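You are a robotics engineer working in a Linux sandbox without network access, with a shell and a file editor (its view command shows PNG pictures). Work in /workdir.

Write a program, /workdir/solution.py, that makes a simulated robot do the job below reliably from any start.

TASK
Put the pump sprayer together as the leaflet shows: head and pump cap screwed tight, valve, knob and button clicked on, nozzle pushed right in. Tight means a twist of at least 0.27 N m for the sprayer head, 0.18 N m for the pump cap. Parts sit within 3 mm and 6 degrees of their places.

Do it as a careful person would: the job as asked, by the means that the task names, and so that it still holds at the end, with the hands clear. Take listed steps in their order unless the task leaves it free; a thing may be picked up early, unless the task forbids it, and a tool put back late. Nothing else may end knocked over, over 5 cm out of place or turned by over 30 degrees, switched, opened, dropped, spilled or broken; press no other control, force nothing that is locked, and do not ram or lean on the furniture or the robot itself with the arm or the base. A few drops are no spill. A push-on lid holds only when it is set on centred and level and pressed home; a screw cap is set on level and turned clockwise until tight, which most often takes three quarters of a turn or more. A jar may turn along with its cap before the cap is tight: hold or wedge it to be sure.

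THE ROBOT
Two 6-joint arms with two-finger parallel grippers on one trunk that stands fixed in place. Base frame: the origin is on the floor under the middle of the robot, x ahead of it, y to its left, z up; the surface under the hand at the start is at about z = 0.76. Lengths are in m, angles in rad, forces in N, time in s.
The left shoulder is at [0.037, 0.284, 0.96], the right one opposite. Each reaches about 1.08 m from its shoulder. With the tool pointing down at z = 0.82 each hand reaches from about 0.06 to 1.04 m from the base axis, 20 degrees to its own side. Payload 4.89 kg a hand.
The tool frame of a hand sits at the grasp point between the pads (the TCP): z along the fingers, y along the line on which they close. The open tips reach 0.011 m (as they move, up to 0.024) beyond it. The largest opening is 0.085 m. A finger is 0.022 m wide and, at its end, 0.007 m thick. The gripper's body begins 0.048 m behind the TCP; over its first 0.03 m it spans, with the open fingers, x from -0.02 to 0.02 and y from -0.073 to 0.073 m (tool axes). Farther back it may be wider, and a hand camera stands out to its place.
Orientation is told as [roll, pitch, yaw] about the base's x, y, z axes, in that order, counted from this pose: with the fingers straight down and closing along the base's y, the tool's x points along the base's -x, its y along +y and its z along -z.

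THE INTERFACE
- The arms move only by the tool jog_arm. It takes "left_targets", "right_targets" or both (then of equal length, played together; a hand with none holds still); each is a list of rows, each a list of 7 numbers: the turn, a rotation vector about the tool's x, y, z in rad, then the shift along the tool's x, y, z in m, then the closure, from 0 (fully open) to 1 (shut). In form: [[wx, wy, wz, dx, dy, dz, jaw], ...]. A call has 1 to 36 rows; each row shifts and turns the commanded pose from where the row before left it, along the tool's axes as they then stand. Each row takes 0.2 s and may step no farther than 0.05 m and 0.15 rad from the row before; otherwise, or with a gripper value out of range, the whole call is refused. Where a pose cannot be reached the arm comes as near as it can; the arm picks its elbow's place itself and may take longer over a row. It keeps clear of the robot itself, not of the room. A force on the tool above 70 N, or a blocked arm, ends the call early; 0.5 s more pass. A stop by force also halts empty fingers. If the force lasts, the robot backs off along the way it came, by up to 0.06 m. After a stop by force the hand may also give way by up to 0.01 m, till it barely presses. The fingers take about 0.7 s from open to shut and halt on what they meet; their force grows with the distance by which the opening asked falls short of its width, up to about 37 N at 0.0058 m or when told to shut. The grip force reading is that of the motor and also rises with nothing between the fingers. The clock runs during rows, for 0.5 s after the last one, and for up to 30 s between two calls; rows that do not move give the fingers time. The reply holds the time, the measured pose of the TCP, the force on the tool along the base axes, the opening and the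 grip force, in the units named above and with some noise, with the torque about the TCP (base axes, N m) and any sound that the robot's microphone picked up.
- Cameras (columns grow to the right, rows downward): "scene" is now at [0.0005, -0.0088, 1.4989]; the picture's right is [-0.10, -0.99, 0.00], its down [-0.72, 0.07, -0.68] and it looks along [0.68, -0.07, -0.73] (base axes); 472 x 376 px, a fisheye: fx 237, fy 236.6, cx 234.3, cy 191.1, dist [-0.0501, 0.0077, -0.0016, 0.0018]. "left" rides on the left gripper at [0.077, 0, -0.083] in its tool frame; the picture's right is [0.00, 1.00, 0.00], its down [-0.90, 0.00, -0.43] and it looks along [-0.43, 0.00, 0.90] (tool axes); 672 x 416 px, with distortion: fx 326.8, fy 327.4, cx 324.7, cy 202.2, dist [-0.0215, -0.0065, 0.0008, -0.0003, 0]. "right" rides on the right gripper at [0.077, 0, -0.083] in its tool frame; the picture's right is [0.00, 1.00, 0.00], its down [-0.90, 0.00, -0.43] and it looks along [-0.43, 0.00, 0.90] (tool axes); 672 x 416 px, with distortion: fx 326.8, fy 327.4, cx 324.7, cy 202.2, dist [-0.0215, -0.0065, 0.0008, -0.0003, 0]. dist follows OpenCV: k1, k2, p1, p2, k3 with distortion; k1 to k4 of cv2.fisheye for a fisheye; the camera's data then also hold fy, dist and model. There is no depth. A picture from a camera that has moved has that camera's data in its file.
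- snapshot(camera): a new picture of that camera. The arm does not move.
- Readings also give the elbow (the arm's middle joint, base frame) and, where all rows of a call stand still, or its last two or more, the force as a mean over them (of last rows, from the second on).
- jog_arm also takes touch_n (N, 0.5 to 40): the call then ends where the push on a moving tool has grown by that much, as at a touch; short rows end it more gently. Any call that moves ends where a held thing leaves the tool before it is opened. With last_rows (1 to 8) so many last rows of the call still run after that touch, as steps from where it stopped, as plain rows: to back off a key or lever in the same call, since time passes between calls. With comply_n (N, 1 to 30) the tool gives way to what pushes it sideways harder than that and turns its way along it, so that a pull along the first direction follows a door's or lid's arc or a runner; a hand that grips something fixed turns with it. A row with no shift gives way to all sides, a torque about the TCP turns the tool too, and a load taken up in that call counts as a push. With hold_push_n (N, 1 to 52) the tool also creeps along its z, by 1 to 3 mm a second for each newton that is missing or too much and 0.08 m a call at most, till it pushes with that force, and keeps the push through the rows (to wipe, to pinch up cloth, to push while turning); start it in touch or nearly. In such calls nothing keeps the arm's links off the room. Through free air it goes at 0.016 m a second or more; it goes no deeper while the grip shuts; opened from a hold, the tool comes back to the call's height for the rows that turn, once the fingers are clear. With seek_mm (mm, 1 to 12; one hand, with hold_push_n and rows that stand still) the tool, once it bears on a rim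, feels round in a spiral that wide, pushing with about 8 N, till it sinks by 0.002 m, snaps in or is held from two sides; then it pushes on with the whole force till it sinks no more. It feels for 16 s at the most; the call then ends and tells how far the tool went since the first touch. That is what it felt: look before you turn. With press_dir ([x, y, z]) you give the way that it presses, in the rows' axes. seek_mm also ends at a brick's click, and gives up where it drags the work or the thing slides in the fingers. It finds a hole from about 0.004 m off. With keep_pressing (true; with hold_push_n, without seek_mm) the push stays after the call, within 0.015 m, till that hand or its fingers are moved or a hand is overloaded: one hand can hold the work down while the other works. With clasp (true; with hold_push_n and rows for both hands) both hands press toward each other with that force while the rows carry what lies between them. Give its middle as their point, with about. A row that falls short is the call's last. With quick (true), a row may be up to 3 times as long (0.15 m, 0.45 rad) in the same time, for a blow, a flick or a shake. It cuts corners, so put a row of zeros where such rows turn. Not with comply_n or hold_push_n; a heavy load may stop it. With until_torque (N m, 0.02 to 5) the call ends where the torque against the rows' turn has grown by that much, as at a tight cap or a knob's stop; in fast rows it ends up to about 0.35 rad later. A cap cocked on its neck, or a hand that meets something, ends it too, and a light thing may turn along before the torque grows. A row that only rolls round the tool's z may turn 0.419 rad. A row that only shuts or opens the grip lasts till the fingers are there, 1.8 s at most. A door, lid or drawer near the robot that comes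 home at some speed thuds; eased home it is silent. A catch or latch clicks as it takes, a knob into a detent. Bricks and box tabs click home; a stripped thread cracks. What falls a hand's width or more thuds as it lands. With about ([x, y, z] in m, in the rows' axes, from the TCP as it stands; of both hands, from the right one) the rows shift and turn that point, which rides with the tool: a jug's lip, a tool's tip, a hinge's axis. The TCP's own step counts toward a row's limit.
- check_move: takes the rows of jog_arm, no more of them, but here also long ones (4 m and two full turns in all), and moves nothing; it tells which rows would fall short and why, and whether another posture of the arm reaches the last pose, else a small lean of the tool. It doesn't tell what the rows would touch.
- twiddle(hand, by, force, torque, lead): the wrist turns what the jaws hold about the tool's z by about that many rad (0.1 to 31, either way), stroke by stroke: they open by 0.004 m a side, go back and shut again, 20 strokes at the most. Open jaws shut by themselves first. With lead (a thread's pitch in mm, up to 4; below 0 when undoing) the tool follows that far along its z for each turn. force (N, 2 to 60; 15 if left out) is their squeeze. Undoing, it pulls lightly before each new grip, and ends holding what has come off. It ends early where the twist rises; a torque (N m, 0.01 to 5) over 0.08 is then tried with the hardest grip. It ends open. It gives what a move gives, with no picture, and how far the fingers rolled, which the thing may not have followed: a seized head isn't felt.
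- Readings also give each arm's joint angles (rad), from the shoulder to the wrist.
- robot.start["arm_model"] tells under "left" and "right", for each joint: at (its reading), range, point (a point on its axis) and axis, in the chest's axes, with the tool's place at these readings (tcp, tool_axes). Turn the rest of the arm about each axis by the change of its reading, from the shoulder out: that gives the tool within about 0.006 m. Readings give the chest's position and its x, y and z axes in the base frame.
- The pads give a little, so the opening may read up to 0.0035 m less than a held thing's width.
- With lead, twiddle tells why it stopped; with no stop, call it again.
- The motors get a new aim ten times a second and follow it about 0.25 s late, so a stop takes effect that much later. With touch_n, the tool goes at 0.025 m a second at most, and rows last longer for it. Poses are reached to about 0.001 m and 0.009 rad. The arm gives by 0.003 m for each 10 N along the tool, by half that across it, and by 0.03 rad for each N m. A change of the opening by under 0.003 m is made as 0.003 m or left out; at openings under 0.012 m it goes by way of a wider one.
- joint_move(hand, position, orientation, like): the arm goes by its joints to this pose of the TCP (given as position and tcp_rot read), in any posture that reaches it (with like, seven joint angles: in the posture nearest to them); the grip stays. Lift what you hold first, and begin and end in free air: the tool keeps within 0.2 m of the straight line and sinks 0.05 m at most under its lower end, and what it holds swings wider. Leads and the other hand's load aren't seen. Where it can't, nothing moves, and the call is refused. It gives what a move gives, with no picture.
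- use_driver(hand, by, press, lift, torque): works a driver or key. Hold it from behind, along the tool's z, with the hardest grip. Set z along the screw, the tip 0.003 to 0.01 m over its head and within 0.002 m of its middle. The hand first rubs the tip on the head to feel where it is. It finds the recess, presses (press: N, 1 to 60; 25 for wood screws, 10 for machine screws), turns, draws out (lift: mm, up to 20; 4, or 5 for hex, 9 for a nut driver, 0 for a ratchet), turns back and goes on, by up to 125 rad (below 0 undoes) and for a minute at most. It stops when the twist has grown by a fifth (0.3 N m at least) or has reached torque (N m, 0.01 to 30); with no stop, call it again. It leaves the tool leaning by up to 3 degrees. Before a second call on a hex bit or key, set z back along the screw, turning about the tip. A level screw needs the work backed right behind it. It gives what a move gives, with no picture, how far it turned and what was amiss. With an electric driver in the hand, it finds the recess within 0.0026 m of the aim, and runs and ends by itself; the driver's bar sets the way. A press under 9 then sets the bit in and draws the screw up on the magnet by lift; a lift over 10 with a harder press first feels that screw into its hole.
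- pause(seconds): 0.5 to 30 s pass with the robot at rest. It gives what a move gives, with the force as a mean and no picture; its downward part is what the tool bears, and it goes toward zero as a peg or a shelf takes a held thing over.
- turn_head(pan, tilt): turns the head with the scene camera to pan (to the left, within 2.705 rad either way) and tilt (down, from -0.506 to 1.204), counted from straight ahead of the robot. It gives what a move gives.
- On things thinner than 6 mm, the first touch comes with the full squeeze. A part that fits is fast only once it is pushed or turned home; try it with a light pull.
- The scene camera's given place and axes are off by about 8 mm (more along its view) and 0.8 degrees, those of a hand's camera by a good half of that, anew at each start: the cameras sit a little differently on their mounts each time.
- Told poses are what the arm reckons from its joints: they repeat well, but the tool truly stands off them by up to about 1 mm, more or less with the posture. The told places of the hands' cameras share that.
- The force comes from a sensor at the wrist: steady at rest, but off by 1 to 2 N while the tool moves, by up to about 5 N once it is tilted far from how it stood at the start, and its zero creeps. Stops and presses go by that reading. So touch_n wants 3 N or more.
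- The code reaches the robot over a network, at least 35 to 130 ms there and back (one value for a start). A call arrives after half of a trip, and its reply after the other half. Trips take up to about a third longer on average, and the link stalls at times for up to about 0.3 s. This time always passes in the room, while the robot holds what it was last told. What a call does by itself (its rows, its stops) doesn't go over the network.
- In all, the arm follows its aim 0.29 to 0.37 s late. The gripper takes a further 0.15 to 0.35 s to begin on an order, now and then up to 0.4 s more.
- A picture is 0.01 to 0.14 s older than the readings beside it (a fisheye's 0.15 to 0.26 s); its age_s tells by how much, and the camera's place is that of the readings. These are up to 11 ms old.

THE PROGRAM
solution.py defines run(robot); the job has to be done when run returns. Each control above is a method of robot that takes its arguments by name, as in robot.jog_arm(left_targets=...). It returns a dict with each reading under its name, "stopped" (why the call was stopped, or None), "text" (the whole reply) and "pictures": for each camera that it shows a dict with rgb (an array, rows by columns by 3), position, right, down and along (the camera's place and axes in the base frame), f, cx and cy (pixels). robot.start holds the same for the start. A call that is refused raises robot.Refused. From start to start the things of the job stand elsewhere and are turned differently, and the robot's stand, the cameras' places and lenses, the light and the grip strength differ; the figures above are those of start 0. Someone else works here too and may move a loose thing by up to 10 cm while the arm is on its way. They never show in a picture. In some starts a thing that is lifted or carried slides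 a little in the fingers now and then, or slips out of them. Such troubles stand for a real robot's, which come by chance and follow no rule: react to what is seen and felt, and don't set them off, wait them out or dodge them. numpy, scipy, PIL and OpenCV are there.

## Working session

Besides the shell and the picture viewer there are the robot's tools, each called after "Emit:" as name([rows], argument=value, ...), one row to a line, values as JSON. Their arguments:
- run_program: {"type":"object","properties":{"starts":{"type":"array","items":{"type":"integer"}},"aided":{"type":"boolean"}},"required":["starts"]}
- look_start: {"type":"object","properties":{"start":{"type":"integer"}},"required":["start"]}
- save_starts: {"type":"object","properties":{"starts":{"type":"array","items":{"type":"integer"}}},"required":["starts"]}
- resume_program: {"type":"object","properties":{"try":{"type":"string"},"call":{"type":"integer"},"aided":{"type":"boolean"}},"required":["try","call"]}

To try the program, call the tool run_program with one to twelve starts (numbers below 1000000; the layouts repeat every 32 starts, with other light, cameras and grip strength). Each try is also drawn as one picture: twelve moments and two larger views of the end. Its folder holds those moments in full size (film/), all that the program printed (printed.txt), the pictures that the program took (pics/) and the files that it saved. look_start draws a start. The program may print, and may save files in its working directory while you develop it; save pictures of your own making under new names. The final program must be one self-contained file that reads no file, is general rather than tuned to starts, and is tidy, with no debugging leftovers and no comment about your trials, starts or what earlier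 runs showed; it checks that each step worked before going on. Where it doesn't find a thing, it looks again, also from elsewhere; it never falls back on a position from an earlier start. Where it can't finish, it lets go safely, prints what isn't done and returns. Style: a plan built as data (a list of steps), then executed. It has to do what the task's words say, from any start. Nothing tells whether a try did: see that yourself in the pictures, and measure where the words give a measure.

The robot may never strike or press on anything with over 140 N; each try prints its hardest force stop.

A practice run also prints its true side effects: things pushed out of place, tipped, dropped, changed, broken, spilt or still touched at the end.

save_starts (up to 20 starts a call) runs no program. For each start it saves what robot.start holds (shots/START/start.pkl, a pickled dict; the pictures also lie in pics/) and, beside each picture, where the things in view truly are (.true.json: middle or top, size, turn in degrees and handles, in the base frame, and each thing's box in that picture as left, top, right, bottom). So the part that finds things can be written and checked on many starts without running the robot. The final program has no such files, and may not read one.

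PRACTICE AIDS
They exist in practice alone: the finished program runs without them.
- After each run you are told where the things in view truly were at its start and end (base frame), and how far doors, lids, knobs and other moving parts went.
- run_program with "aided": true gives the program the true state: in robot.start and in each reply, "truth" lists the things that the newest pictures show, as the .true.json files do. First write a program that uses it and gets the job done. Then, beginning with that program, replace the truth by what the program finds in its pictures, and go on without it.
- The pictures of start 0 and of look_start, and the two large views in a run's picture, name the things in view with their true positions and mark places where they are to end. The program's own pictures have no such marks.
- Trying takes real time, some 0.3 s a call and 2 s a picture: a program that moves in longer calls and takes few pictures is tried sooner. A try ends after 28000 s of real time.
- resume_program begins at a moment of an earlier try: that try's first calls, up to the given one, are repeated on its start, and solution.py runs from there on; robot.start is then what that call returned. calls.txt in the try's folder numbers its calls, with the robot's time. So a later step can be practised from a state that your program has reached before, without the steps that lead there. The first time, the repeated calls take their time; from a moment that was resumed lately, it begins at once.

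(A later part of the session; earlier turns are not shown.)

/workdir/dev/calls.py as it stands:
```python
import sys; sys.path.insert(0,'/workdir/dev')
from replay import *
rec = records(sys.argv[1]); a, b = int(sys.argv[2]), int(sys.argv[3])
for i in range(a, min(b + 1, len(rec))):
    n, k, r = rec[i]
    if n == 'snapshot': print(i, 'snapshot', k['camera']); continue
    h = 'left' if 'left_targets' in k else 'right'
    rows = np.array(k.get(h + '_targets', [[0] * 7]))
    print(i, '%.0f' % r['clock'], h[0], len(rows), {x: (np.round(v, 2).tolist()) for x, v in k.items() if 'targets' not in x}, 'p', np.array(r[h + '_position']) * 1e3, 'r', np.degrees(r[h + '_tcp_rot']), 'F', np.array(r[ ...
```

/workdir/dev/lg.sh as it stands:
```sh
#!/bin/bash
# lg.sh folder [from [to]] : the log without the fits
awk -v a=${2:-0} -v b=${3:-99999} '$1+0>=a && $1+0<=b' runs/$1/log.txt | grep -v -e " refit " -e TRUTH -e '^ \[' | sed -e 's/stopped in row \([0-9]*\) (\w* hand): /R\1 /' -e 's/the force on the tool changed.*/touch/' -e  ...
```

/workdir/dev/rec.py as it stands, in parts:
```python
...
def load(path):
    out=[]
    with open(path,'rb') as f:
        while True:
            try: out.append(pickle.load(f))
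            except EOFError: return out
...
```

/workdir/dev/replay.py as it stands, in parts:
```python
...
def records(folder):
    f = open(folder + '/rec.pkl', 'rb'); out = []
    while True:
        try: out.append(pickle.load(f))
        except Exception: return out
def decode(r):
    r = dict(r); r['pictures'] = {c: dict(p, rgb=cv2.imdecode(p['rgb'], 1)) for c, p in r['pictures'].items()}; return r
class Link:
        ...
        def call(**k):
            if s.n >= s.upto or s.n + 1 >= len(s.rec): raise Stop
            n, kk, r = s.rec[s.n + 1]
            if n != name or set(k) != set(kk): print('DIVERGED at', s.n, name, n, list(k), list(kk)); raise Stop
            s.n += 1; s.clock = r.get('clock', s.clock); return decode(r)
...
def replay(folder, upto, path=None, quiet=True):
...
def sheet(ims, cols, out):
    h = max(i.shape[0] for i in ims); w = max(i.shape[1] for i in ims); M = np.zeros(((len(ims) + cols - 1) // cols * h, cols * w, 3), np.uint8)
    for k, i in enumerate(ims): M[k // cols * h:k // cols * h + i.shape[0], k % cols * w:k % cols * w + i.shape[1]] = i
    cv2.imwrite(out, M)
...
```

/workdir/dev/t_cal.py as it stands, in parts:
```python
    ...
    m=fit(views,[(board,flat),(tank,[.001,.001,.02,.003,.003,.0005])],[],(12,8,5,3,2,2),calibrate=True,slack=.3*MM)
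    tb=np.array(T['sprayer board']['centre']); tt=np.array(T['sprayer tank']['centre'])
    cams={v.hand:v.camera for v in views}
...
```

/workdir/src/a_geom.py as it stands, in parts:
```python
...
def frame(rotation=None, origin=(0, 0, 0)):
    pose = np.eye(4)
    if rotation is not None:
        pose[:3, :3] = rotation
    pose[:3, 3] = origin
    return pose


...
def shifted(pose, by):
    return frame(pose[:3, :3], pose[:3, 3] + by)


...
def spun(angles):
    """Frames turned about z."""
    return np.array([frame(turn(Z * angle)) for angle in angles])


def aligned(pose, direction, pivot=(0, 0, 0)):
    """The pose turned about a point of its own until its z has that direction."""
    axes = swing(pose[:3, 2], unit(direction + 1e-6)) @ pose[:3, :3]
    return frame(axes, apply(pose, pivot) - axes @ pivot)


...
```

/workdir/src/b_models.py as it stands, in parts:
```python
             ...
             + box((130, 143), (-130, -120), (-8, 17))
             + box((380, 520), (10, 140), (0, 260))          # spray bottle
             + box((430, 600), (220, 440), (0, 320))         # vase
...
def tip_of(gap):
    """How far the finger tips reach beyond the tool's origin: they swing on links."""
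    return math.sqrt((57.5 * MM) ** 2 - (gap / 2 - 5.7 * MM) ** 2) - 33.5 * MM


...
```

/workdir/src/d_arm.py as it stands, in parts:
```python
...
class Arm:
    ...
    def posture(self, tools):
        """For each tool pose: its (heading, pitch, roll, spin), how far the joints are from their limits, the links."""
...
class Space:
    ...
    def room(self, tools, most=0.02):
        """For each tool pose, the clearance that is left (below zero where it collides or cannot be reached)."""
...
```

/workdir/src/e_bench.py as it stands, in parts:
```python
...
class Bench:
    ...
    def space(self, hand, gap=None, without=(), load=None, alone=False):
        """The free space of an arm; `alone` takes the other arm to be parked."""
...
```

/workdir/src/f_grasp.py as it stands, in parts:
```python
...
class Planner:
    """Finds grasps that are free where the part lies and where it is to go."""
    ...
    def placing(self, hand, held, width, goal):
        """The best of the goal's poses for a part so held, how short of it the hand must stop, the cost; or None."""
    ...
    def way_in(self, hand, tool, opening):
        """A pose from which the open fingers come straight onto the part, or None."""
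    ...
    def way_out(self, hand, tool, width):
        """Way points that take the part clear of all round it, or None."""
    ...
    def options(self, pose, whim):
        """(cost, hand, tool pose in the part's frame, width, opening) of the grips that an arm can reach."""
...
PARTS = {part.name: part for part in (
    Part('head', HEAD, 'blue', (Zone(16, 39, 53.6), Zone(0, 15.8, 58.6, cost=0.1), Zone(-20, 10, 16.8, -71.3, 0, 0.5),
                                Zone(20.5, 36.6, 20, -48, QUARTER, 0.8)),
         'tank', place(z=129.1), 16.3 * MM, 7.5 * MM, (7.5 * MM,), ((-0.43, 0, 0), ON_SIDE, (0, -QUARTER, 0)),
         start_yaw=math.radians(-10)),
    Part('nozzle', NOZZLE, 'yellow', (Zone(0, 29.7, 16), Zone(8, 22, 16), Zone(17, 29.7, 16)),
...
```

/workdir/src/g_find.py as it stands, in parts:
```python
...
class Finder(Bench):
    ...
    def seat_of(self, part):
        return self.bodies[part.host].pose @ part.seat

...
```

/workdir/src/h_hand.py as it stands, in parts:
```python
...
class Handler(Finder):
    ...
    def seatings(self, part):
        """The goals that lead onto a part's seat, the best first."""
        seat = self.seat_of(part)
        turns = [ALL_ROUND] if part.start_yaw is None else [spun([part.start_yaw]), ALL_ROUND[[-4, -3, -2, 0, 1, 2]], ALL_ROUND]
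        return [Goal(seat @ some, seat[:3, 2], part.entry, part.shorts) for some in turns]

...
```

```bash
cd /workdir; cat > /tmp/t3.py <<'EOF'
import sys, time, heapq, math; sys.path.insert(0,'/workdir/dev')
from replay import *
import collections
m, job, link = replay('/workdir/runs/026_start38', 44)
part = m.PARTS['valve']; P = m.Planner(job, part); goal = job.seatings(part)[0]
pose = job.bodies['valve'].pose; print(pose[:3,2:].T)
opts = sorted(((c,k,r) for k,(c,*r) in enumerate(P.options(pose,0))))
print(len(opts), 'cost at 4000', opts[min(4000,len(opts)-1)][0], collections.Counter(round(math.degrees(math.acos(np.clip(-r[1][2,2],-1,1)))) for c,k,r in opts[:4000]))
seen=set()
for c,k,(hand,grip,w,o) in opts:
    sl=round(math.degrees(math.acos(np.clip(-grip[2,2],-1,1))))
    key=(hand,*np.round([*grip[2],math.hypot(*grip[:2,3])],4))
    if sl>75 or key in seen: continue
    seen.add(key); pl=P.placing(hand,grip,w,goal)
    if pl: print('%.2f'%c,k,hand,sl,grip[:3,3]*1e3,'room',P.room(hand,o,[pose@grip])*1e3, P.way_in(hand,pose@grip,o) is not None, P.way_out(hand,pose@grip,w) is not None, pl[1:])
for n,b in job.bodies.items(): print(n,b.pose[:3,3]*1e3)
EOF
python /tmp/t3.py | head -60
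```

```text
[[ 0.7 -0.7  0. ]
 [ 0.6  0.   0.8]]
1203 cost at 4000 5.329606813492736 Counter({90: 420, 105: 200, 75: 196, 120: 104, 60: 103, 135: 72, 45: 54, 30: 54})
1.97 53 left 75 [-14.5 -14.4  14.1] room [-4.7] False False (0.003, 0.06)
2.06 634 right 75 [-14.5 -14.4  14.1] room [-4.7] False False (0.003, 0.06)
2.12 85 left 75 [-13.1 -13.1  13.6] room [-4.4] False False (0.003, 0.06)
2.13 633 right 75 [-14.5 -14.4  14.1] room [-18.6] False False (0.003, np.float64(0.7202465239292792))
2.15 91 left 75 [-13.9 -13.9  17. ] room [-6.3] False False (0, 0.0)
2.17 93 left 60 [-14.5 -14.5  13.9] room [-13.1] False False (0.003, 0.06)
2.20 98 left 45 [-13.  -13.   15.4] room [-23.2] False False (0.003, np.float64(0.06080982595443653))
2.22 666 right 75 [-13.1 -13.1  13.6] room [-4.4] False False (0.003, 0.06)
2.25 672 right 75 [-13.9 -13.9  17. ] room [-6.3] False False (0, 0.0)
2.26 674 right 60 [-14.5 -14.5  13.9] room [-13.1] False False (0.003, 0.06)
2.28 680 right 45 [-13.  -13.   15.4] room [-23.2] False False (0.003, np.float64(0.0612560388952215))
2.29 665 right 75 [-13.1 -13.1  13.6] room [-18.7] False False (0.003, np.float64(0.7213642103708615))
2.32 671 right 75 [-13.9 -13.9  17. ] room [-18.1] False False (0, np.float64(0.6606918275569758))
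2.35 673 right 60 [-14.5 -14.5  13.9] room [-19.1] False False (0.003, np.float64(0.528309906137473))
2.38 149 left 60 [-15.6 -15.6  11.3] room [-12.5] False False (0, 0.0)
2.40 157 left 60 [-15.4 -15.4   7.7] room [-11.4] False False (0.003, 0.06)
2.40 52 left 75 [-14.5 -14.4  14.1] room [-18.6] False False (0.003, np.float64(0.7158481543107296))
2.40 679 right 45 [-13.  -13.   15.4] room [-23.2] False False (0.003, np.float64(0.43289626556912075))
2.43 172 left 60 [-13.5 -13.4  16.5] room [-13.6] False False (0, 0.0)
2.47 732 right 60 [-15.6 -15.6  11.3] room [-12.5] False False (0, 0.0)
2.49 740 right 60 [-15.4 -15.4   7.7] room [-11.4] False False (0.003, 0.06)
2.52 756 right 60 [-13.5 -13.4  16.5] room [-13.6] False False (0, 0.0)
2.54 200 left 45 [-14.  -14.   16.8] room [-23.] False False (0, np.float64(0.001237140135990833))
2.56 84 left 75 [-13.1 -13.1  13.6] room [-18.7] False False (0.003, np.float64(0.7169125138276677))
2.56 731 right 60 [-15.6 -15.6  11.3] room [-19.] False False (0, np.float64(0.46908889197409603))
2.58 739 right 60 [-15.4 -15.4   7.7] room [-19.] False False (0.003, np.float64(0.5289652905044175))
2.59 90 left 75 [-13.9 -13.9  17. ] room [-18.1] False False (0, np.float64(0.656275083589509))
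2.60 772 right 30 [-10.7 -10.7  19.8] room [-37.9] False False (0, np.float64(0.018269105544626008))
2.61 755 right 60 [-13.5 -13.4  16.5] room [-19.] False False (0, np.float64(0.4675348873568633))
2.62 786 right 45 [-14.  -14.   16.8] room [-23.] False False (0, np.float64(0.001684932677726947))
2.65 187 left 30 [-10.7 -10.7  19.8] room [-37.9] False False (0, np.float64(0.017997551054301654))
2.67 92 left 60 [-14.5 -14.5  13.9] room [-19.1] False False (0.003, np.float64(0.5288457246626361))
2.68 804 right 30 [-10.  -10.   18.1] room [-37.6] False False (0.003, np.float64(0.07811106590095693))
2.68 251 left 45 [-12.5 -12.5  18.9] room [-25.2] False False (0, np.float64(0.00047244489316199405))
2.70 274 left 75 [-13.4 -13.3  19.9] room [-7.8] False False (0, 0.0)
2.70 217 left 30 [-10.  -10.   18.1] room [-37.6] False False (0.003, np.float64(0.07783921353769088))
2.74 785 right 45 [-14.  -14.   16.8] room [-23.] False False (0, np.float64(0.3725704796949783))
2.75 844 right 45 [-12.5 -12.5  18.9] room [-25.2] False False (0, np.float64(0.0009139926496397722))
2.76 836 right 30 [-11.9 -11.9  16.6] room [-37.2] False False (0, np.float64(0.0188345743814239))
2.77 771 right 30 [-10.7 -10.7  19.8] room [-37.9] False False (0, np.float64(0.29174260481744313))
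2.78 245 left 30 [-11.9 -11.9  16.6] room [-37.2] False False (0, np.float64(0.0185594480722162))
2.79 868 right 75 [-13.4 -13.3  19.9] room [-7.8] False False (0, 0.0)
2.84 803 right 30 [-10.  -10.   18.1] room [-37.6] False False (0.003, np.float64(0.3517969530743855))
2.86 867 right 75 [-13.4 -13.3  19.9] room [-17.3] False False (0, np.float64(0.6611391851941021))
2.88 843 right 45 [-12.5 -12.5  18.9] room [-25.2] False False (0, np.float64(0.37305813583242964))
2.88 894 right 30 [-11.4 -11.4  21.5] room [-38.1] False False (0, np.float64(0.01842584391387483))
2.89 148 left 60 [-15.6 -15.6  11.3] room [-19.] False False (0, np.float64(0.4696297665949842))
2.90 156 left 60 [-15.4 -15.4   7.7] room [-19.] False False (0.003, np.float64(0.5295090784869558))
2.92 835 right 30 [-11.9 -11.9  16.6] room [-37.2] False False (0, np.float64(0.27851520288080805))
2.93 171 left 60 [-13.5 -13.4  16.5] room [-19.] False False (0, np.float64(0.4680656389426388))
2.94 298 left 30 [-11.4 -11.4  21.5] room [-38.1] False False (0, np.float64(0.018154597279003436))
3.05 893 right 30 [-11.4 -11.4  21.5] room [-38.1] False False (0, np.float64(0.2916881478856599))
3.13 273 left 75 [-13.4 -13.3  19.9] room [-17.3] False False (0, np.float64(0.6567040163151279))
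board [634.7  -0.6 767.3]
tank [680.1  -0.7 767.5]
room [634.7  -0.6 767.3]
leaflet [ 857.1 -375.4  763.8]
```

```bash
cd /workdir; cat > /tmp/t4.py <<'EOF'
import sys, time, heapq, math; sys.path.insert(0,'/workdir/dev')
from replay import *
m, job, link = replay('/workdir/runs/026_start37', 91)
part = m.PARTS['head']; robot = job.robot; zone = part.zones[0]
axis, pose = job.seat_of(part), job.bodies['head'].pose
centred = m.aligned(m.shifted(pose, (axis - pose)[:3, 3] * (1, 1, 0)), m.Z)
tools = centred @ m.spun((m.QUARTER, -m.QUARTER)) @ m.frame(m.DOWN, m.Z * ((zone.low + 3) * m.MM + m.tip_of(zone.width * m.MM)))
for h in m.HANDS:
  for t in tools:
    up = m.shifted(t, .045*m.Z); a, s, _ = robot.arms[h].posture(np.array([t, up])); print(h, np.degrees(a), s*1e3, job.space(h, .07, alone=True).room(np.array([t, up]))*1e3)
print(robot.arms['right'].lengths, robot.arms['right'].hand_length, robot.arms['right'].offsets, robot.arms['right'].base)
EOF
python /tmp/t4.py | tail -12; dev/lg.sh 026_start34 27 | grep -v -e wind -e push | cut -c1-170
```

```text
screw the head tight: no free way for the right arm
left [[-14.2   0.   -0.  -45.2]
 [-14.2   0.   -0.  -45.2]] [721.3 640.8] [ 8.2 20. ]
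left [[-14.2   0.   -0.  134.8]
 [-14.2   0.   -0.  134.8]] [700.9 640.8] [ 8.2 20. ]
right [[ 27.1   0.   -0.  -86.5]
 [ 27.1   0.   -0.  -86.5]] [ -31.7 -300. ] [-1000. -1000.]
right [[27.1  0.  -0.  93.5]
 [27.1  0.  -0.  93.5]] [ -31.7 -300. ] [-1000. -1000.]
[0.4 0.4 0.1] 0.24202359999999998 [0.1 0.  0.1 0.1] [ 0.1 -0.4  1. ]
 31 94 lies valve [626. 8.2 776.4] tilt 90.0
 31 94 grasp valve right w 16+7 slant 60 cost 3.76 short 3 1
 36 111 gripped valve gap 15.9 [-0.5 -0.5 0.4] [0.4 0.1 0.7] [-0.2 0.6 1.1] None
 38 114 in hand valve [ 3.3 -74.1 -41.6 -1.3 1.7 -0. ]
 38 114 TROUBLE valve the valve cannot be put on as it is held | None []
 40 115 in hand valve [ 0.6 -8.2 -0.7 0. -0. 0. ]
 66 175 search valve 0.82/518 [[ 1. -0. -0. ]
 70 188 lies valve [ 640.6 -241.3 776.3] tilt 90.0
 70 188 grasp valve right w 16+18 slant 90 cost 1.79 short 3 1
 74 197 gripped valve gap 15.9 [ 0.1 -0.1 0.1] [-0.4 0.1 -0.2] [ 1.3 -0.2 1. ] None
 76 200 in hand valve [-0.8 5.9 -1.7 0.1 0.1 -0.5]
 76 200 TROUBLE valve the valve cannot be put on as it is held | None []
 78 201 in hand valve [-0.3 3.5 -2.9 -0. 0. -0.1]
 80 205 in hand valve [ 0.9 5.9 0.3 0. -0.2 -0.5]
 86 218 measure valve [ -0.2 -23.6 1.4 -0.7 0.1 0.9] [ 0.4 2.8 -6.3 -0.5 0.2 -0.1]
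 88 221 set on valve [7.2 0.2 0.2] goal 6.5 [ 0. 0.4 -1.8] R3 touch
 99 243 inspect valve [3.2 0.8 1.8]
 108 265 inspect valve [1.1 0.5 0.4]
 108 265 ===== screw the head tight
 112 272 lies head [ 733.9 -399.5 798.3] tilt 89.9
 112 272 grasp head right w 17+18 slant 30 cost 3.89 short 8 1
 116 286 gripped head gap 18.0 [-0.1 0. 0.1] [ 0.4 0.3 -0.6] [-0.6 -1.8 0.5] None
 118 288 in hand head [ 8.3 4.8 9.6 -0.2 1.2 -0.3]
 120 296 in hand head [ -0.9 18.6 -13.8 -1.3 0.5 -0.1]
 127 324 measure head [-15.7 77.6 7.3 2.5 -0.5 5.9] [ 0. 0.9 11.4 -0.1 -0.3 -0.3]
 133 333 measure head [ 2.6 9.8 6.3 0.6 -0.2 0.4] [ 0.1 -1.5 4.5 0.1 0.3 0.3]
 135 337 set on head [8.6 0.4 0.2] goal 7.5 [ 0.7 -1.3 1.3] R3 touch
 142 356 inspect head [8. 0.2 0.4]
 149 380 twists [] [ 1.2 -0.3 5.9] []
 157 404 twists [] [1.5 0.4 1.7] []
 165 428 twists [] [-0.3 -0.1 5.4] []
 204 475 twists [0.07, 0.06, 0.06, 0.03, 0.04, 0.07, 0.04, 0.14, 0.14, 0.18, 0.23, 0.28, 0.32, 0.34, 0.39, 0.42] [ 0.1 -0.8 4.2] []
 211 491 inspect head [0.5 0.1 0.2]
 211 491 ===== put the barrel in
 216 504 lies barrel [ 576.5 -171.8 785.9] tilt 88.0
 216 504 grasp barrel right w 32+18 slant 75 cost 1.77 short 6 1
 220 517 gripped barrel gap 31.6 [ 0.6 -0.1 -0.7] [0.2 0.7 0.1] [0.7 0.8 0.8] None
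 222 520 in hand barrel [ -1.9 -16.1 2.6 0.1 1.1 0.3]
 224 525 in hand barrel [ 3.8 3.7 -7.5 0.6 -1.2 0.2]
 230 534 measure barrel [-1.1 4.8 5.6 -1.1 -0.3 0.7] [-1.6 -3.3 0.7 0.1 0.1 0.1]
 232 544 set on barrel [6.2 0.9 0.2] goal 6.0 [0.3 0.7 0. ] 
 238 554 inspect barrel [0.6 0.4 0.9]
 238 554 ===== put the rod in
 243 569 lies rod [746. 209.7 768.3] tilt 0.3
 243 569 grasp rod left w 8+18 slant 15 cost 0.73 short 0 1
 247 581 gripped rod gap 8.1 [-0.2 0.1 0.1] [ 0.2 -0.8 -0.5] [ 0.3 0. -1.1] None
 249 584 in hand rod [-2.5 -5.8 0.6 -0.7 0.2 -0.6]
 251 588 in hand rod [-5.3 4.3 1.5 -0.3 -0.3 -0.3]
 257 602 measure rod [ 1.6 4.2 -0.7 0.7 0.3 -0.8] [ -5.9 -15.2 0. -0.5 0.3 -0.3]
 260 616 set on rod [1.2 0.2 0.1] goal 0.0 [-0.2 0.9 0.8] R9 touch
 267 632 inspect rod [-1.3 1.1 0.7]
 267 632 ===== screw the pump cap tight
 271 640 lies cap [ 583.7 -309.5 768.5] tilt 0.1
 271 640 grasp cap right w 43+18 slant 0 cost 0.66 short 6 1
 275 648 gripped cap gap 42.9 [0.3 0.1 0.2] [0. 0.6 0.1] [ 0.4 -0.3 1.2] None
 277 651 in hand cap [ 4.2 -1.2 -0. -0.3 -0.3 -0.7]
 279 655 in hand cap [-4.9 1.7 0. 1. 0.5 0.2]
 285 668 measure cap [-4.7 -0.4 0.1 -1.1 0.1 0.2] [-0.6 -0.2 2.7 -0.8 -0.5 0. ]
 287 674 set on cap [6. 0.4 0.1] goal 6.2 [-0.5 0.4 1.8] R8 touch
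 294 689 inspect cap [5.9 0.4 1.3]
 300 716 twists [] [0.5 0.2 5.7] []
 309 749 twists [] [-0.1 0. 5.7] []
 339 792 twists [-0.0, 0.02, 0.02, 0.02, 0.02, 0.02, 0.02, 0.02, 0.14, 0.28, 0.41] [ 1.2 -0.7 2.9] []
 345 803 inspect cap [-0.2 0.2 0.5]
 345 803 ===== click the knob on
 349 812 lies knob [ 604.6 -441.7 768.4] tilt 0.1
 349 812 grasp knob right w 42+18 slant 0 cost 0.85 short 0 1
 353 821 gripped knob gap 41.2 [-0.3 0.4 0.7] [ 0.6 -0.1 0.1] [ 0.9 -0.2 0.8] None
 355 823 in hand knob [-5.7 9. 0. -0.2 0.1 -0. ]
 357 827 in hand knob [-10.4 -20.5 -0.3 -0.3 -0.1 1.3]
 363 835 measure knob [ 4.5 -14.8 0.3 -0.6 0.3 0.6] [ 0. 1. -0. -0.1 -0.1 -0.4]
 365 838 set on knob [2.9 0.6 0.2] goal 2.0 [ 0.8 -0.4 2.5] R4 touch
 376 862 inspect knob [2.5 0.5 1. ]
 386 883 inspect knob [1.3 0.5 0.8]
 386 883 ===== click the button on
 391 899 lies button [682.4 120.9 768.8] tilt 0.0
 391 899 grasp button right w 19+18 slant 15 cost 1.85 short 0 1
 396 917 gripped button gap 18.8 [-0.1 -0.2 0.2] [ 0.5 0.1 -0.1] [0.2 0. 1.1] None
 398 920 in hand button [ 9.5 113.4 -1.3 0.3 0.2 -0.1]
 399 924 TROUBLE button the right arm did not arrive: R14 the held thing left the tool; the commanded pose is now the measured one | stopped in row 14 (right hand): the h
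 411 951 search button 0.25/211 [[-0.3 -0.2 0.9]
 433 1002 search button 0.80/635 [[-0.9 0.5 -0. ]
 437 1014 lies button [ 596.5 -172.6 777.5] tilt 90.0
 437 1014 grasp button right w 19+18 slant 90 cost 1.74 short 3 1
 441 1023 gripped button gap 18.8 [-0. -0.3 0.3] [ 0.1 -0.2 -0.5] [ 0.5 -0.5 0.6] None
 443 1026 in hand button [-9.4 70.7 27.7 -2.1 1.6 1.9]
 443 1026 TROUBLE button the button cannot be put on as it is held | None ['snap', 'thud']
 445 1027 in hand button [-0.1 0.3 1.8 -0.1 0. -0.1]
 471 1086 search button 0.77/562 [[ 1. 0. -0. ]
 475 1098 lies button [ 615.7 -203.4 776.8] tilt 85.5
 475 1098 grasp button right w 19+18 slant 90 cost 1.48 short 3 1
 479 1107 gripped button gap 19.1 [0.4 0.1 0.6] [-0.1 0.1 0.1] [0.7 0.2 1. ] None
 481 1110 in hand button [ 3.2 155. 0. -2.2 -0.3 1.3]
 481 1110 TROUBLE button the button cannot be put on as it is held | None ['snap', 'thud']
 508 1166 search button 0.79/581 [[ 1. -0. -0. ]
 512 1178 lies button [ 614.6 -201.3 777. ] tilt 86.3
 512 1178 grasp button right w 19+18 slant 90 cost 1.88 short 3 1
 516 1188 gripped button gap 19.1 [0.5 0.2 0.2] [-0.4 0.1 -0.3] [1.5 0.4 0.3] None
 518 1190 in hand button [ 0.4 131.6 -5.2 -2.2 -0.2 1.1]
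 518 1190 TROUBLE button the button cannot be put on as it is held | None ['snap', 'thud']
 545 1246 search button 0.78/583 [[ 1. -0. -0. ]
 549 1258 lies button [ 615.4 -200.3 777.8] tilt 90.0
 549 1258 grasp button right w 19+18 slant 90 cost 0.92 short 3 1
 553 1267 gripped button gap 18.8 [ 0. 0.3 -0.1] [ 0.1 -0.5 0.2] [0.4 0. 1.3] None
 555 1270 in hand button [ 1.4 46.5 12.2 -1.9 0. 2.3]
 557 1274 in hand button [ 0.8 7.8 1.7 -0.2 -0.1 -0.8]
 563 1283 measure button [-0.5 12.7 -1.7 1.6 0.1 -1.7] [ 0.1 0.5 -2.2 0.1 0.8 0.2]
 565 1286 set on button [1.7 0.2 0.3] goal 3.3 [-0.9 0. 2.5] 
 576 1311 inspect button [1.1 1.1 0.5]
 584 1326 inspect button [0.2 0.3 0.1]
 589 1341 lies nozzle [634. 176. 786.3] tilt 89.7
 589 1341 grasp nozzle left w 16+18 slant 60 cost 2.26 short 0 1
 593 1355 gripped nozzle gap 15.7 [-0.1 -0. 0.1] [ 0.6 -0.5 0.6] [0.1 1. 1.3] None
 595 1357 in hand nozzle [ 0.8 -17.1 -0.4 -0.2 -0.1 0.1]
 597 1360 in hand nozzle [ -8.8 -10.4 -8. -1.5 0.8 0.8]
 603 1370 measure nozzle [ 5.4 58.7 6.1 1.4 -0.4 0.4] [-2.4 -0.7 4.9 -0.2 -0.1 0.4]
 606 1380 steady right 0.022 [ 1.3 -0.9 1. ]
 608 1382 set on nozzle [24.5 0.8 0.1] goal 10.0 [ 0.4 0.8 -1. ] R2 touch
 609 1402 seek stops so far: 1 None
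 610 1403 set on nozzle [-2.9 4.3 2.1] goal 10.0 [-1.7 8.3 -5.7] 
 619 1420 inspect nozzle [0.9 0.8 1.8]
 621 1429 END real 1978 s cpu 140
```

```bash
cd /workdir; dev/lg.sh 026_start36 27 | grep -v -e wind -e "push [0-9]" -e twists | cut -c1-170 | head -70; grep -e "search barrel" -e TROUBLE runs/026_start38/log.txt | cut -c1-120; dev/lg.sh 026_start38 690 | cut -c1-150 | head -40;  dev/lg.sh 026_start39 27 | grep -B6 -A3 TROUBLE | cut -c1-150
```

```text
 31 93 lies valve [686.4 170.2 776.3] tilt 90.0
 31 93 grasp valve left w 16+18 slant 90 cost 2.12 short 1 1
 35 103 gripped valve gap 15.6 [ 0. -0. 0.] [ 0.3 -0. -0. ] [ 0. -0.3 0.6] None
 44 127 lies valve [608.3 20.6 776.3] tilt 90.0
 44 127 grasp valve right w 16+18 slant 75 cost 2.21 short 3 1
 49 145 gripped valve gap 16.1 [ 0.1 0.3 -0.1] [ 1.2 -0.9 -0.9] [0.6 0.2 0.8] None
 51 147 in hand valve [ 1.3 9.7 12.4 0. -0.8 0.1]
 51 147 TROUBLE valve the valve cannot be put on as it is held | None []
 53 149 in hand valve [-2.1 7.9 9.5 0. 0. -0.2]
 79 206 search valve 0.87/765 [[-0. 1. -0. ]
 83 222 lies valve [604.4 -1.5 776.8] tilt 90.0
 83 222 grasp valve right w 16+18 slant 75 cost 1.99 short 3 1
 87 231 gripped valve gap 16.1 [-0.1 0.2 0.1] [ 0.1 -0.2 -0.1] [0.2 0.2 0.7] None
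 89 234 in hand valve [-0.7 30. 44.3 -0.3 -0.5 -0.1]
 91 239 in hand valve [-2.3 -2.2 -8.8 0.3 0.7 1. ]
 97 249 measure valve [ -0.7 -12.3 -7.2 -0.2 0.4 0.3] [-1. 2.1 -0.1 -0.4 0.1 -0.4]
 99 252 set on valve [8.4 0.5 0.1] goal 6.5 [0. 2.1 0.6] R3 touch
 100 269 seek head pan, tilt: [-0.061, 0.801] None
 101 271 set on valve [8.1 2. 2. ] goal 6.5 [-2.1 2.4 2.4] R3 touch
 102 288 seek head pan, tilt: [-0.061, 0.801] None
 103 289 set on valve [6.6 1.2 3.5] goal 6.5 [0.3 1.9 2.3] R3 touch
 114 311 inspect valve [4.8 1.7 2.6]
 124 336 inspect valve [1. 0.6 0.3]
 124 336 ===== screw the head tight
 128 343 lies head [ 741.1 -209.3 811.1] tilt 0.1
 128 343 grasp head right w 54+18 slant 0 cost 0.71 short 8 1
 132 354 gripped head gap 53.5 [-0.1 0.1 0.3] [-0.2 -0.1 0. ] [-0.6 -0.2 0.5] None
 134 356 in hand head [-5. -7.3 -5.9 -0. -0.4 0.1]
 136 360 in hand head [ 0.5 -2.7 -57.5 1.3 0.3 -0.1]
 142 375 measure head [ 7.6 -2.3 -1.2 -0.2 0. 0.3] [ 1.1 -1.5 7.3 -0.1 -0.2 -0.2]
 144 378 set on head [9.2 0.4 0.2] goal 7.5 [-0.5 -0.8 0.8] R3 touch
 151 395 inspect head [8.1 0.4 0.4]
 219 530 inspect head [0.7 0.1 0.1]
 219 530 ===== put the barrel in
 224 544 lies barrel [549.2 110.8 780.5] tilt 90.0
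 224 544 grasp barrel left w 32+18 slant 75 cost 1.95 short 6 1
 228 556 gripped barrel gap 31.9 [-0.1 0. 0.1] [-0.4 -0.2 0.3] [-0.4 -0.5 -0.2] None
 229 557 TROUBLE barrel the barrel did not come up with the hand | R3 the held thing left the tool; the commanded pose is now the measured one []
 252 606 search barrel 0.76/1026 [[-1. -0.1 -0. ]
 257 623 lies barrel [546.8 110.8 780. ] tilt 90.3
 257 623 grasp barrel left w 32+18 slant 60 cost 1.78 short 6 1
 261 633 gripped barrel gap 31.9 [-0.1 -0.1 -0. ] [-0.4 0.2 -0.4] [ 0.2 -0.3 -0.2] None
 263 636 in hand barrel [-0.3 -7. 0.1 -0.1 0.1 -0.6]
 266 645 in hand barrel [ 2.4 0. -3.8 -0.3 -0.1 0.5]
 272 654 measure barrel [-1.7 10.3 3.8 -0.7 -0.2 0.6] [-3.6 -0.6 -6.1 0.1 -0.8 -0. ]
 274 664 set on barrel [6.5 0.6 0.1] goal 6.0 [ 1.7 0.6 -1.1] 
 281 678 inspect barrel [1. 0.5 0.6]
 281 678 ===== put the rod in
 286 690 lies rod [745.9 310.2 768.1] tilt 0.2
 286 690 grasp rod left w 8+18 slant 15 cost 0.64 short 0 1
 290 702 gripped rod gap 7.9 [-0.1 0.1 -0. ] [-0.1 -0.2 0.2] [-0.1 -0.2 0.1] None
 292 705 in hand rod [ 1.3 -11.4 -0.5 -1.4 -0.5 0.4]
 293 708 TROUBLE rod the left arm did not arrive: R13 the held thing left the tool; the commanded pose is now the measured one | stopped in row 13 (left hand): the held t
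 316 754 search rod 0.34/312 [[ 0.1 -0.9 0.4]
 342 799 search rod 0.45/989 [[-0.3 0.9 -0.1]
 342 799 TROUBLE rod the rod is nowhere to be seen | None ['thud', 'thud']
 364 857 search rod 0.42/397 [[ 0. -1. 0. ]
 390 903 search rod 0.47/990 [[-0.4 0.9 -0. ]
 390 903 TROUBLE rod the rod is nowhere to be seen | None ['thud', 'thud']
 412 961 search rod 0.41/372 [[ 0.1 -1. 0.2]
 438 1008 search rod 0.46/1001 [[-0.3 0.9 -0.1]
 438 1008 TROUBLE rod the rod is nowhere to be seen | None ['thud', 'thud']
 460 1067 search rod 0.34/317 [[ 0.2 -0.9 0.4]
 486 1114 search rod 0.47/991 [[-0.4 0.9 -0. ]
 486 1114 TROUBLE rod the rod is nowhere to be seen | None ['thud', 'thud']
 508 1172 search rod 0.33/320 [[ 0.2 -0.9 0.4]
 534 1218 search rod 0.45/996 [[-0.3 0.9 -0.1]
 534 1218 TROUBLE rod the rod is nowhere to be seen | None ['thud', 'thud']
 535 1233 END real 1605 s cpu 166
  26   49  search barrel 0.46/111 [[-0.  -1.   0. ]
  80  229 TROUBLE valve the valve cannot be gripped so that it could be put on | None []
 101  272  search barrel 0.26/342 [[ 0.9 -0.  -0.4]
 159  458 TROUBLE valve the valve cannot be gripped so that it could be put on | None []
 181  505  search barrel 0.49/76 [[ 0.  -1.   0. ]
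 235  670 TROUBLE valve the valve cannot be gripped so that it could be put on | None []
 257  718  search barrel 0.32/360 [[ 0.9 -0.  -0.4]
 314  898 TROUBLE valve the valve cannot be gripped so that it could be put on | None []
 335  941  search barrel 0.29/435 [[ 1.   0.  -0.3]
 501 1322  search barrel 0.18/702 [[0.5 0.  0.8]
 527 1368  search barrel 0.71/995 [[ 0.2  1.  -0.1]
 694 1781 inspect knob [3. 0.7 0.3]
 697 1790 push 21 [ 0. -0.4 -0.5] [-1.3 0.1 21.6] []
 698 1792 push 31 [ 0. -0.7 -1.5] [-1.6 0.4 31.7] ['snap']
 703 1800 inspect knob [1.8 0.1 0.2]
 703 1800 ===== click the button on
 707 1808 lies button [538.6 243. 768.2] tilt 0.0
 707 1808 grasp button right w 19+18 slant 0 cost 1.48 short 0 1
 712 1824 gripped button gap 18.9 [ 0.1 -0.1 -0.1] [-0.3 -0.2 -0.4] [ 0.6 -0.4 0.6] None
 714 1827 in hand button [ -0.5 -16. 0. -1.4 -0.3 1.2]
 716 1831 in hand button [ 0.1 -5.5 0.2 -0.4 -0.2 0.3]
 722 1850 measure button [-0.4 6.1 0.6 1.3 -0.4 -1.9] [-2.1 1.5 -0.4 1.1 0.4 -0.1]
 724 1853 set on button [7.4 0.2 0.1] goal 3.3 [ 0.1 -0.1 0.5] R3 touch
 725 1857 seek R6 it sank and bears again, or is held from two sides; the commanded pose is now the measured one stopped in row 6 (right hand): it san
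 726 1858 set on button [1.9 0.6 0.4] goal 3.3 [-0.3 -0.2 4.7] 
 727 1860 push 12 [ 0. 0.1 -0.2] [-1.7 -1.4 12.7] []
 728 1862 push 17 [ 0. 0.1 -0.3] [-2.5 -1.7 16.5] []
 729 1864 push 22 [ 0.1 -0.1 -0.6] [-3.7 -2.4 22.7] []
 730 1866 push 27 [-0.2 -0.4 -1.6] [-4.7 -2.7 26.8] ['snap']
 737 1882 inspect button [0.6 1.3 0.7]
 737 1882 ===== push the nozzle right in
 742 1896 lies nozzle [583.5 275.1 785.7] tilt 89.8
 742 1896 grasp nozzle left w 16+18 slant 60 cost 2.18 short 0 1
 746 1905 gripped nozzle gap 15.7 [ 0. -0. -0.1] [-0.2 0.4 0.4] [1.2 1.7 0.3] None
 748 1907 in hand nozzle [ 1.3 15.4 -1.9 -0.1 -0.1 -0.4]
 750 1911 in hand nozzle [-1.8 -0. 6.2 -0.6 -0.1 -0.1]
 757 1929 measure nozzle [ 0.9 -17.8 -1. 0.1 -0.1 0.5] [ -1.3 6.7 -20.3 -0.5 -0.1 0.6]
 760 1939 steady right 0.022 [0.5 0.4 0.9]
 761 1940 Traceback (most recent call last):
 761 1940 END real 2403 s cpu 227
 31 91 lies valve [629.2 158.9 776.4] tilt 90.0
 31 91 grasp valve right w 16+18 slant 60 cost 2.70 short 3 1
 34 103 TROUBLE valve the valve has moved | None []
 56 152 search valve 0.83/474 [[ 0.3 0.9 -0. ]
 61 171 lies valve [580.7 224.1 776.2] tilt 90.0
 61 171 grasp valve left w 16+18 slant 60 cost 2.37 short 3 1
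--
 193 456 inspect head [0.6 0.2 0.1]
 193 456 ===== put the barrel in
 197 464 lies barrel [740. 110.9 783.9] tilt 88.0
 197 464 grasp barrel left w 32+18 slant 75 cost 1.67 short 6 1
 201 475 gripped barrel gap 32.0 [ 0.1 0. -0.2] [-0.2 0.4 0.5] [0.4 0.4 1. ] None
 203 478 in hand barrel [ 0.7 -4.8 -3.2 0.1 0.1 -0.6]
 203 478 TROUBLE barrel the barrel has slipped in the fingers | None []
 205 480 in hand barrel [ 0. 0.1 -0.8 0. 0.1 -0.3]
 208 494 in hand barrel [ 1.6 -10.5 -2.7 -0.3 -0.4 0.8]
 214 503 measure barrel [ 0.9 13.1 -3. -0.6 -0. 0.3] [ -1.7 0.4 -11.4 -0.7 -1.1 0.4]
```

```bash
cd /workdir; cat > dev/pics.py <<'EOF'
"""pics.py folder cols scale call..."""
import sys; sys.path.insert(0,'/workdir/dev')
from replay import *
rec = records('/workdir/runs/' + sys.argv[1]); ims = []
want = [i for a in sys.argv[4:] for i in (range(int(a.split('-')[0]), int(a.split('-')[-1]) + 1))]
for i in want:
    if i < len(rec) and rec[i][0] == 'snapshot':
        im = cv2.resize(list(decode(rec[i][2])['pictures'].values())[0]['rgb'][..., ::-1].copy(), None, fx=float(sys.argv[3]), fy=float(sys.argv[3]), interpolation=cv2.INTER_AREA)
        cv2.putText(im, str(i), (3, 14), 0, .5, (0, 255, 255), 1); ims.append(im)
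sheet(ims, int(sys.argv[2]), '/tmp/o.png')
EOF
python dev/calls.py runs/026_start36 290 294 | cut -c1-220;  python dev/pics.py 026_start36 3 0.9 292 297 299 301 303 305 318-330; grep -e "^ 20[35] " runs/026_start39/log.txt | cut -c1-200; grep -e "^  34 " runs/026_start39/log.txt
```

```text
290 702 l 3 {} p [742.  309.8 904.3] r [  0.1 -15.1   0.1] F [-0.1 -0.2  0.1] T [0.05, 0.0, 0.05] gap 7.9  
291 705 l 5 {'touch_n': 15} p [741.7 310.1 949.1] r [  0.1 -15.1   0.1] F [ 0.3 -0.3 -1. ] T [0.07, 0.03, 0.01] gap 7.9  
292 snapshot left
293 708 l 19 {} p [ 734.9  137.1 1125.6] r [ -0.2 -14.7  -9.2] F [ 0.3 -0.5 -0.2] T [0.08, 0.06, 0.02] gap 0.0 stopped in row 13 (left hand): the held thing left the tool; the commanded pose is now the ['heard: thud']
294 710 l 3 {} p [ 734.9  137.3 1125.6] r [ -0.3 -14.7  -9.2] F [ 0.3 -0.3 -0.5] T [0.05, 0.05, 0.02] gap 0.0  ['heard: thud']
 203  478   refit barrel 1 0.45/146 0.45/148
 203  478   refit barrel 1 0.45/149 0.38/164 0.44/181 0.46/160 0.46/160 0.40/191 0.44/161 0.41/166 0.43/160 0.40/153 0.44/148 0.44/147 0.46/160
 203  478  in hand barrel [ 0.7 -4.8 -3.2  0.1  0.1 -0.6]
 203  478 TROUBLE barrel the barrel has slipped in the fingers | None []
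 205  480   refit barrel 1 0.47/148 0.46/148
 205  480   refit barrel 1 0.46/150 0.39/166 0.41/173 0.46/159 0.47/160 0.40/185 0.43/156 0.43/156 0.43/158 0.43/157 0.46/148 0.46/147 0.46/160
 205  480  in hand barrel [ 0.   0.1 -0.8  0.   0.1 -0.3]
  34  103   refit valve 1 0.01/59
  34  103 TROUBLE valve the valve has moved | None []
```

View /tmp/o.png

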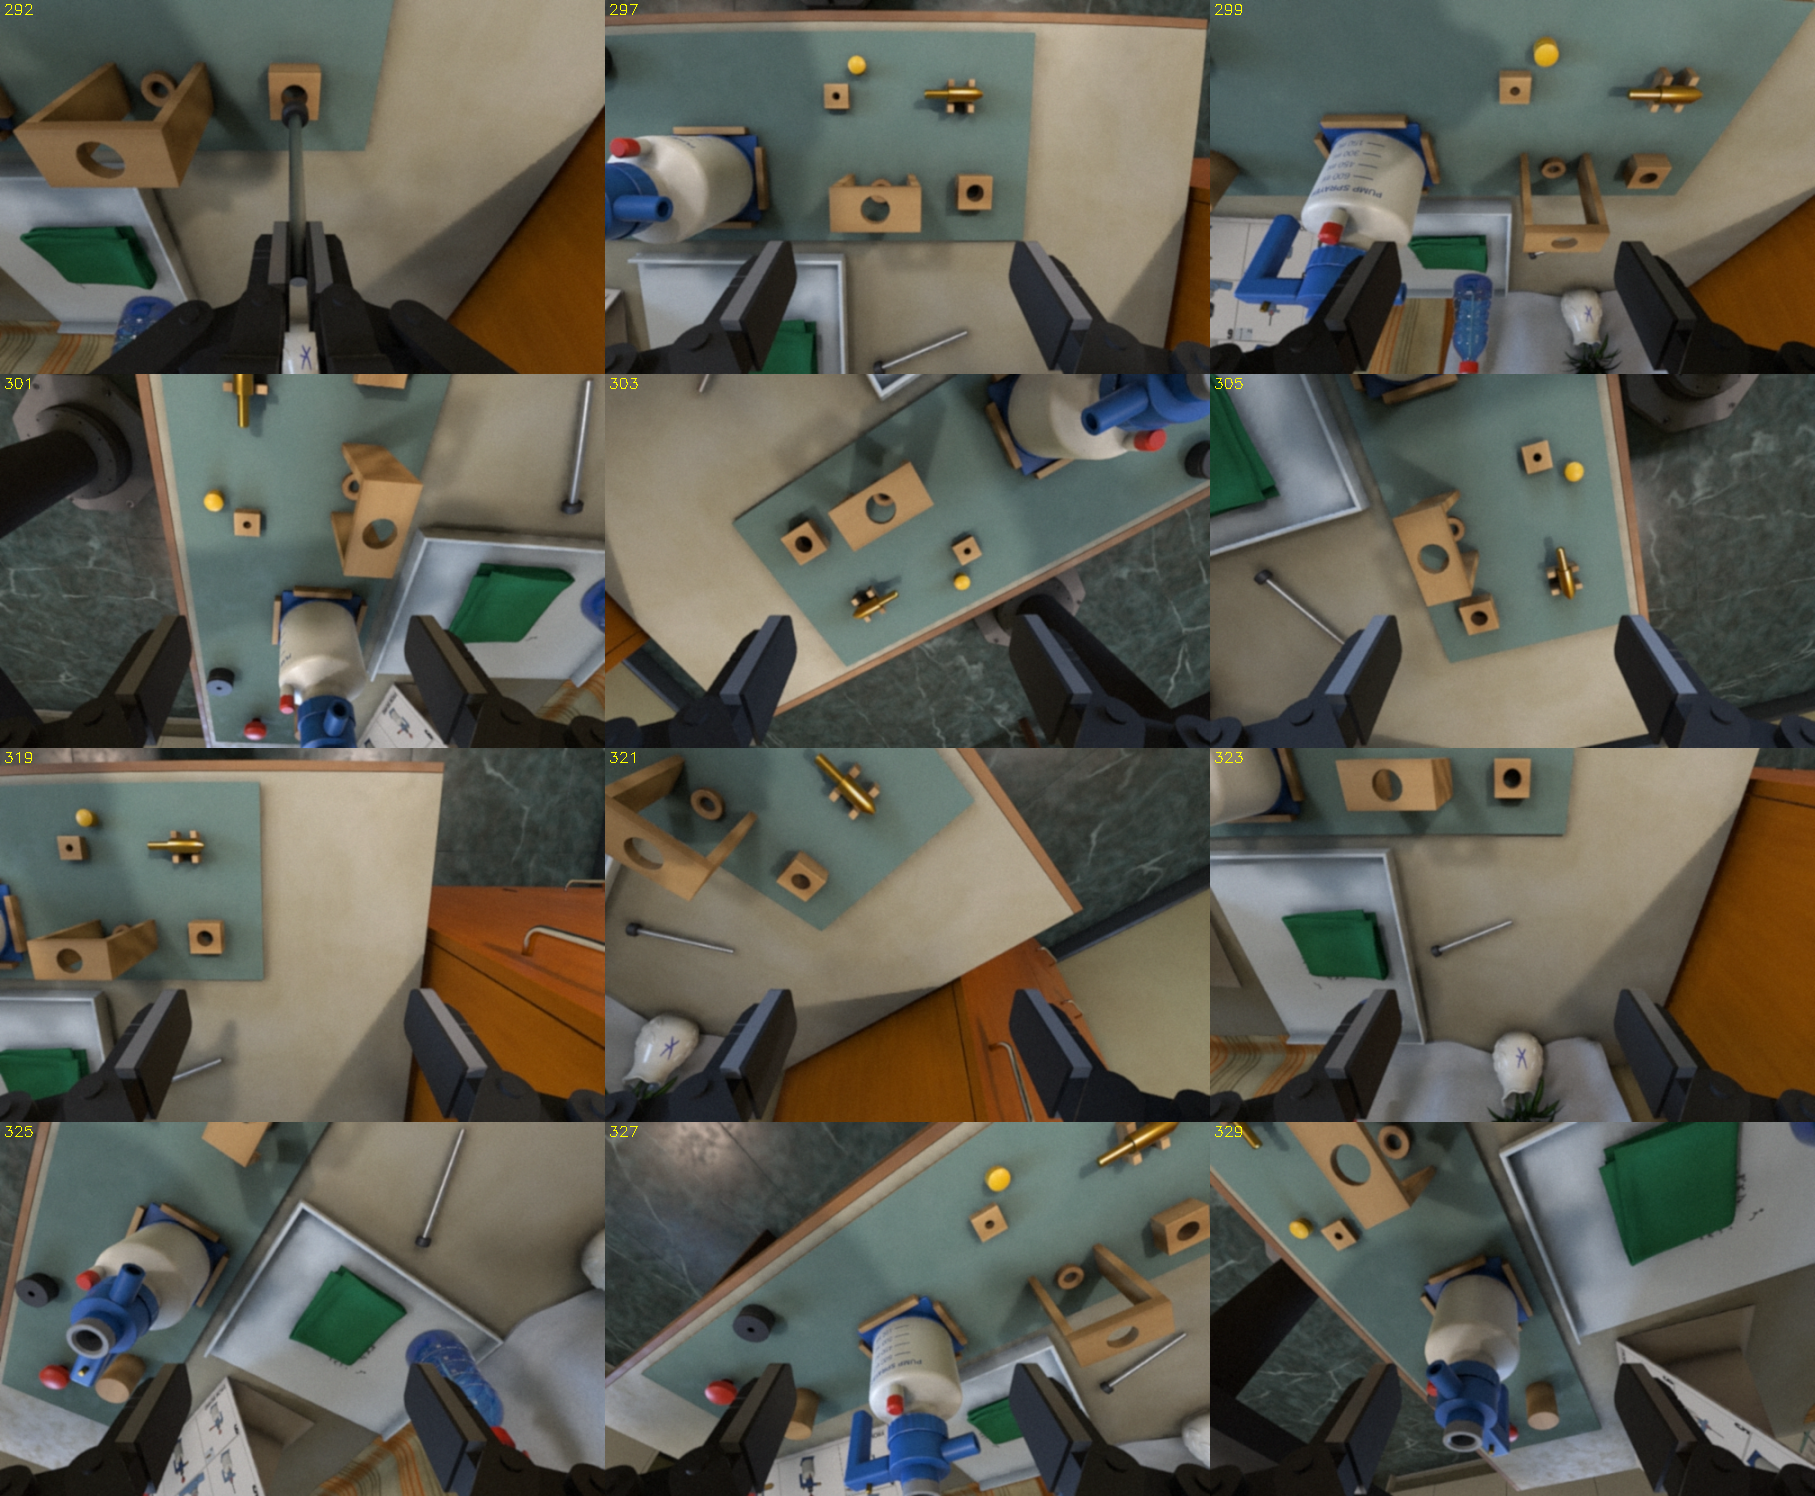

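```bash
cd /workdir; cat > /tmp/t5.py <<'EOF'
import sys, json, glob; sys.path.insert(0,'/workdir/dev')
from replay import *
m, job, link = replay('/workdir/runs/026_start32', 358)
r = job.robot
for h in m.HANDS:
    print(h, r.aims[h][:3,3]*1e3, np.degrees(r.arms[h].posture(r.aims[h][None])[0]), r.arms[h].posture(r.aims[h][None])[1], job.space(h).room(r.aims[h][None])*1e3, job.space(h,alone=True).room(r.aims[h][None])*1e3)
for i in range(355,362): print(i, link.rec[i][0], {k:(len(v) if isinstance(v,list) else v) for k,v in link.rec[i][1].items()})
seen={}
for s in range(32):
    T={}
    for f in glob.glob(f'/workdir/shots/{s}/pics/*.true.json'):
        j=json.load(open(f)); j = j if isinstance(j,list) else j.get('things', j)
        for t in j: T[t['name']]=t
    c=np.array(T['sprayer tank']['centre']); b=np.array(T['sprayer board']['centre'])
    tools=np.array([m.frame(m.DOWN,(c[0],c[1],z)) for z in (.945,.99,1.02)])
    print(s, c[:2]*1e3, [ (r.arms[h].posture(tools)[1]*100).round() for h in m.HANDS], [(n, np.round((np.array(T[n]['centre'])-b*(1,1,0))*1e3), T[n].get('size')) for n in ('tray','microfibre cloth','spray bottle') if n in T and s<2])
EOF
python /tmp/t5.py
```

```text
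click the button on: no free way for the left arm
left [ 677.8 -101.1 1002.1] [[-29.8  -1.9  -2.8 -46.1]] [0.6] [8.9] [8.9]
right [ 699.6 -180.4 1098.8] [[ -0.5   8.4  27.5 107.6]] [0.8] [10.5] [20.]
355 jog_arm {'left_targets': 6, 'hold_push_n': np.float64(22.0), 'press_dir': 3}
356 jog_arm {'left_targets': 6, 'hold_push_n': np.float64(27.0), 'press_dir': 3}
357 jog_arm {'left_targets': 3}
358 jog_arm {'left_targets': 6}
359 jog_arm {'left_targets': 6}
360 jog_arm {'right_targets': 6}
361 jog_arm {'right_targets': 17}
0 [680. -50.] [array([77., 69., 62.]), array([100.,  93.,  88.])] []
1 [680. 100.] [array([109., 102.,  97.]), array([61., 52., 45.])] []
2 [ 730. -100.] [array([37., 25., 15.]), array([92., 85., 79.])] []
3 [630. -50.] [array([94., 86., 81.]), array([116., 109., 104.])] []
4 [730.   0.] [array([70., 62., 56.]), array([70., 62., 56.])] []
5 [780. 100.] [array([72., 64., 57.]), array([ -5., -30., -30.])] []
6 [680.   0.] [array([89., 82., 76.]), array([89., 82., 76.])] []
7 [680.   0.] [array([89., 82., 76.]), array([89., 82., 76.])] []
8 [ 680. -100.] [array([61., 52., 45.]), array([109., 102.,  97.])] []
9 [780.   0.] [array([47., 37., 28.]), array([47., 37., 28.])] []
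10 [830. -50.] [array([-30., -30., -30.]), array([32., 20.,  8.])] []
11 [630. -50.] [array([94., 86., 81.]), array([116., 109., 104.])] []
12 [730.   0.] [array([70., 62., 56.]), array([70., 62., 56.])] []Traceback (most recent call last):
  File "/tmp/t5.py", line 14, in <module>
    c=np.array(T['sprayer tank']['centre']); b=np.array(T['sprayer board']['centre'])
                                                        ~^^^^^^^^^^^^^^^^^
KeyError: 'sprayer board'
```

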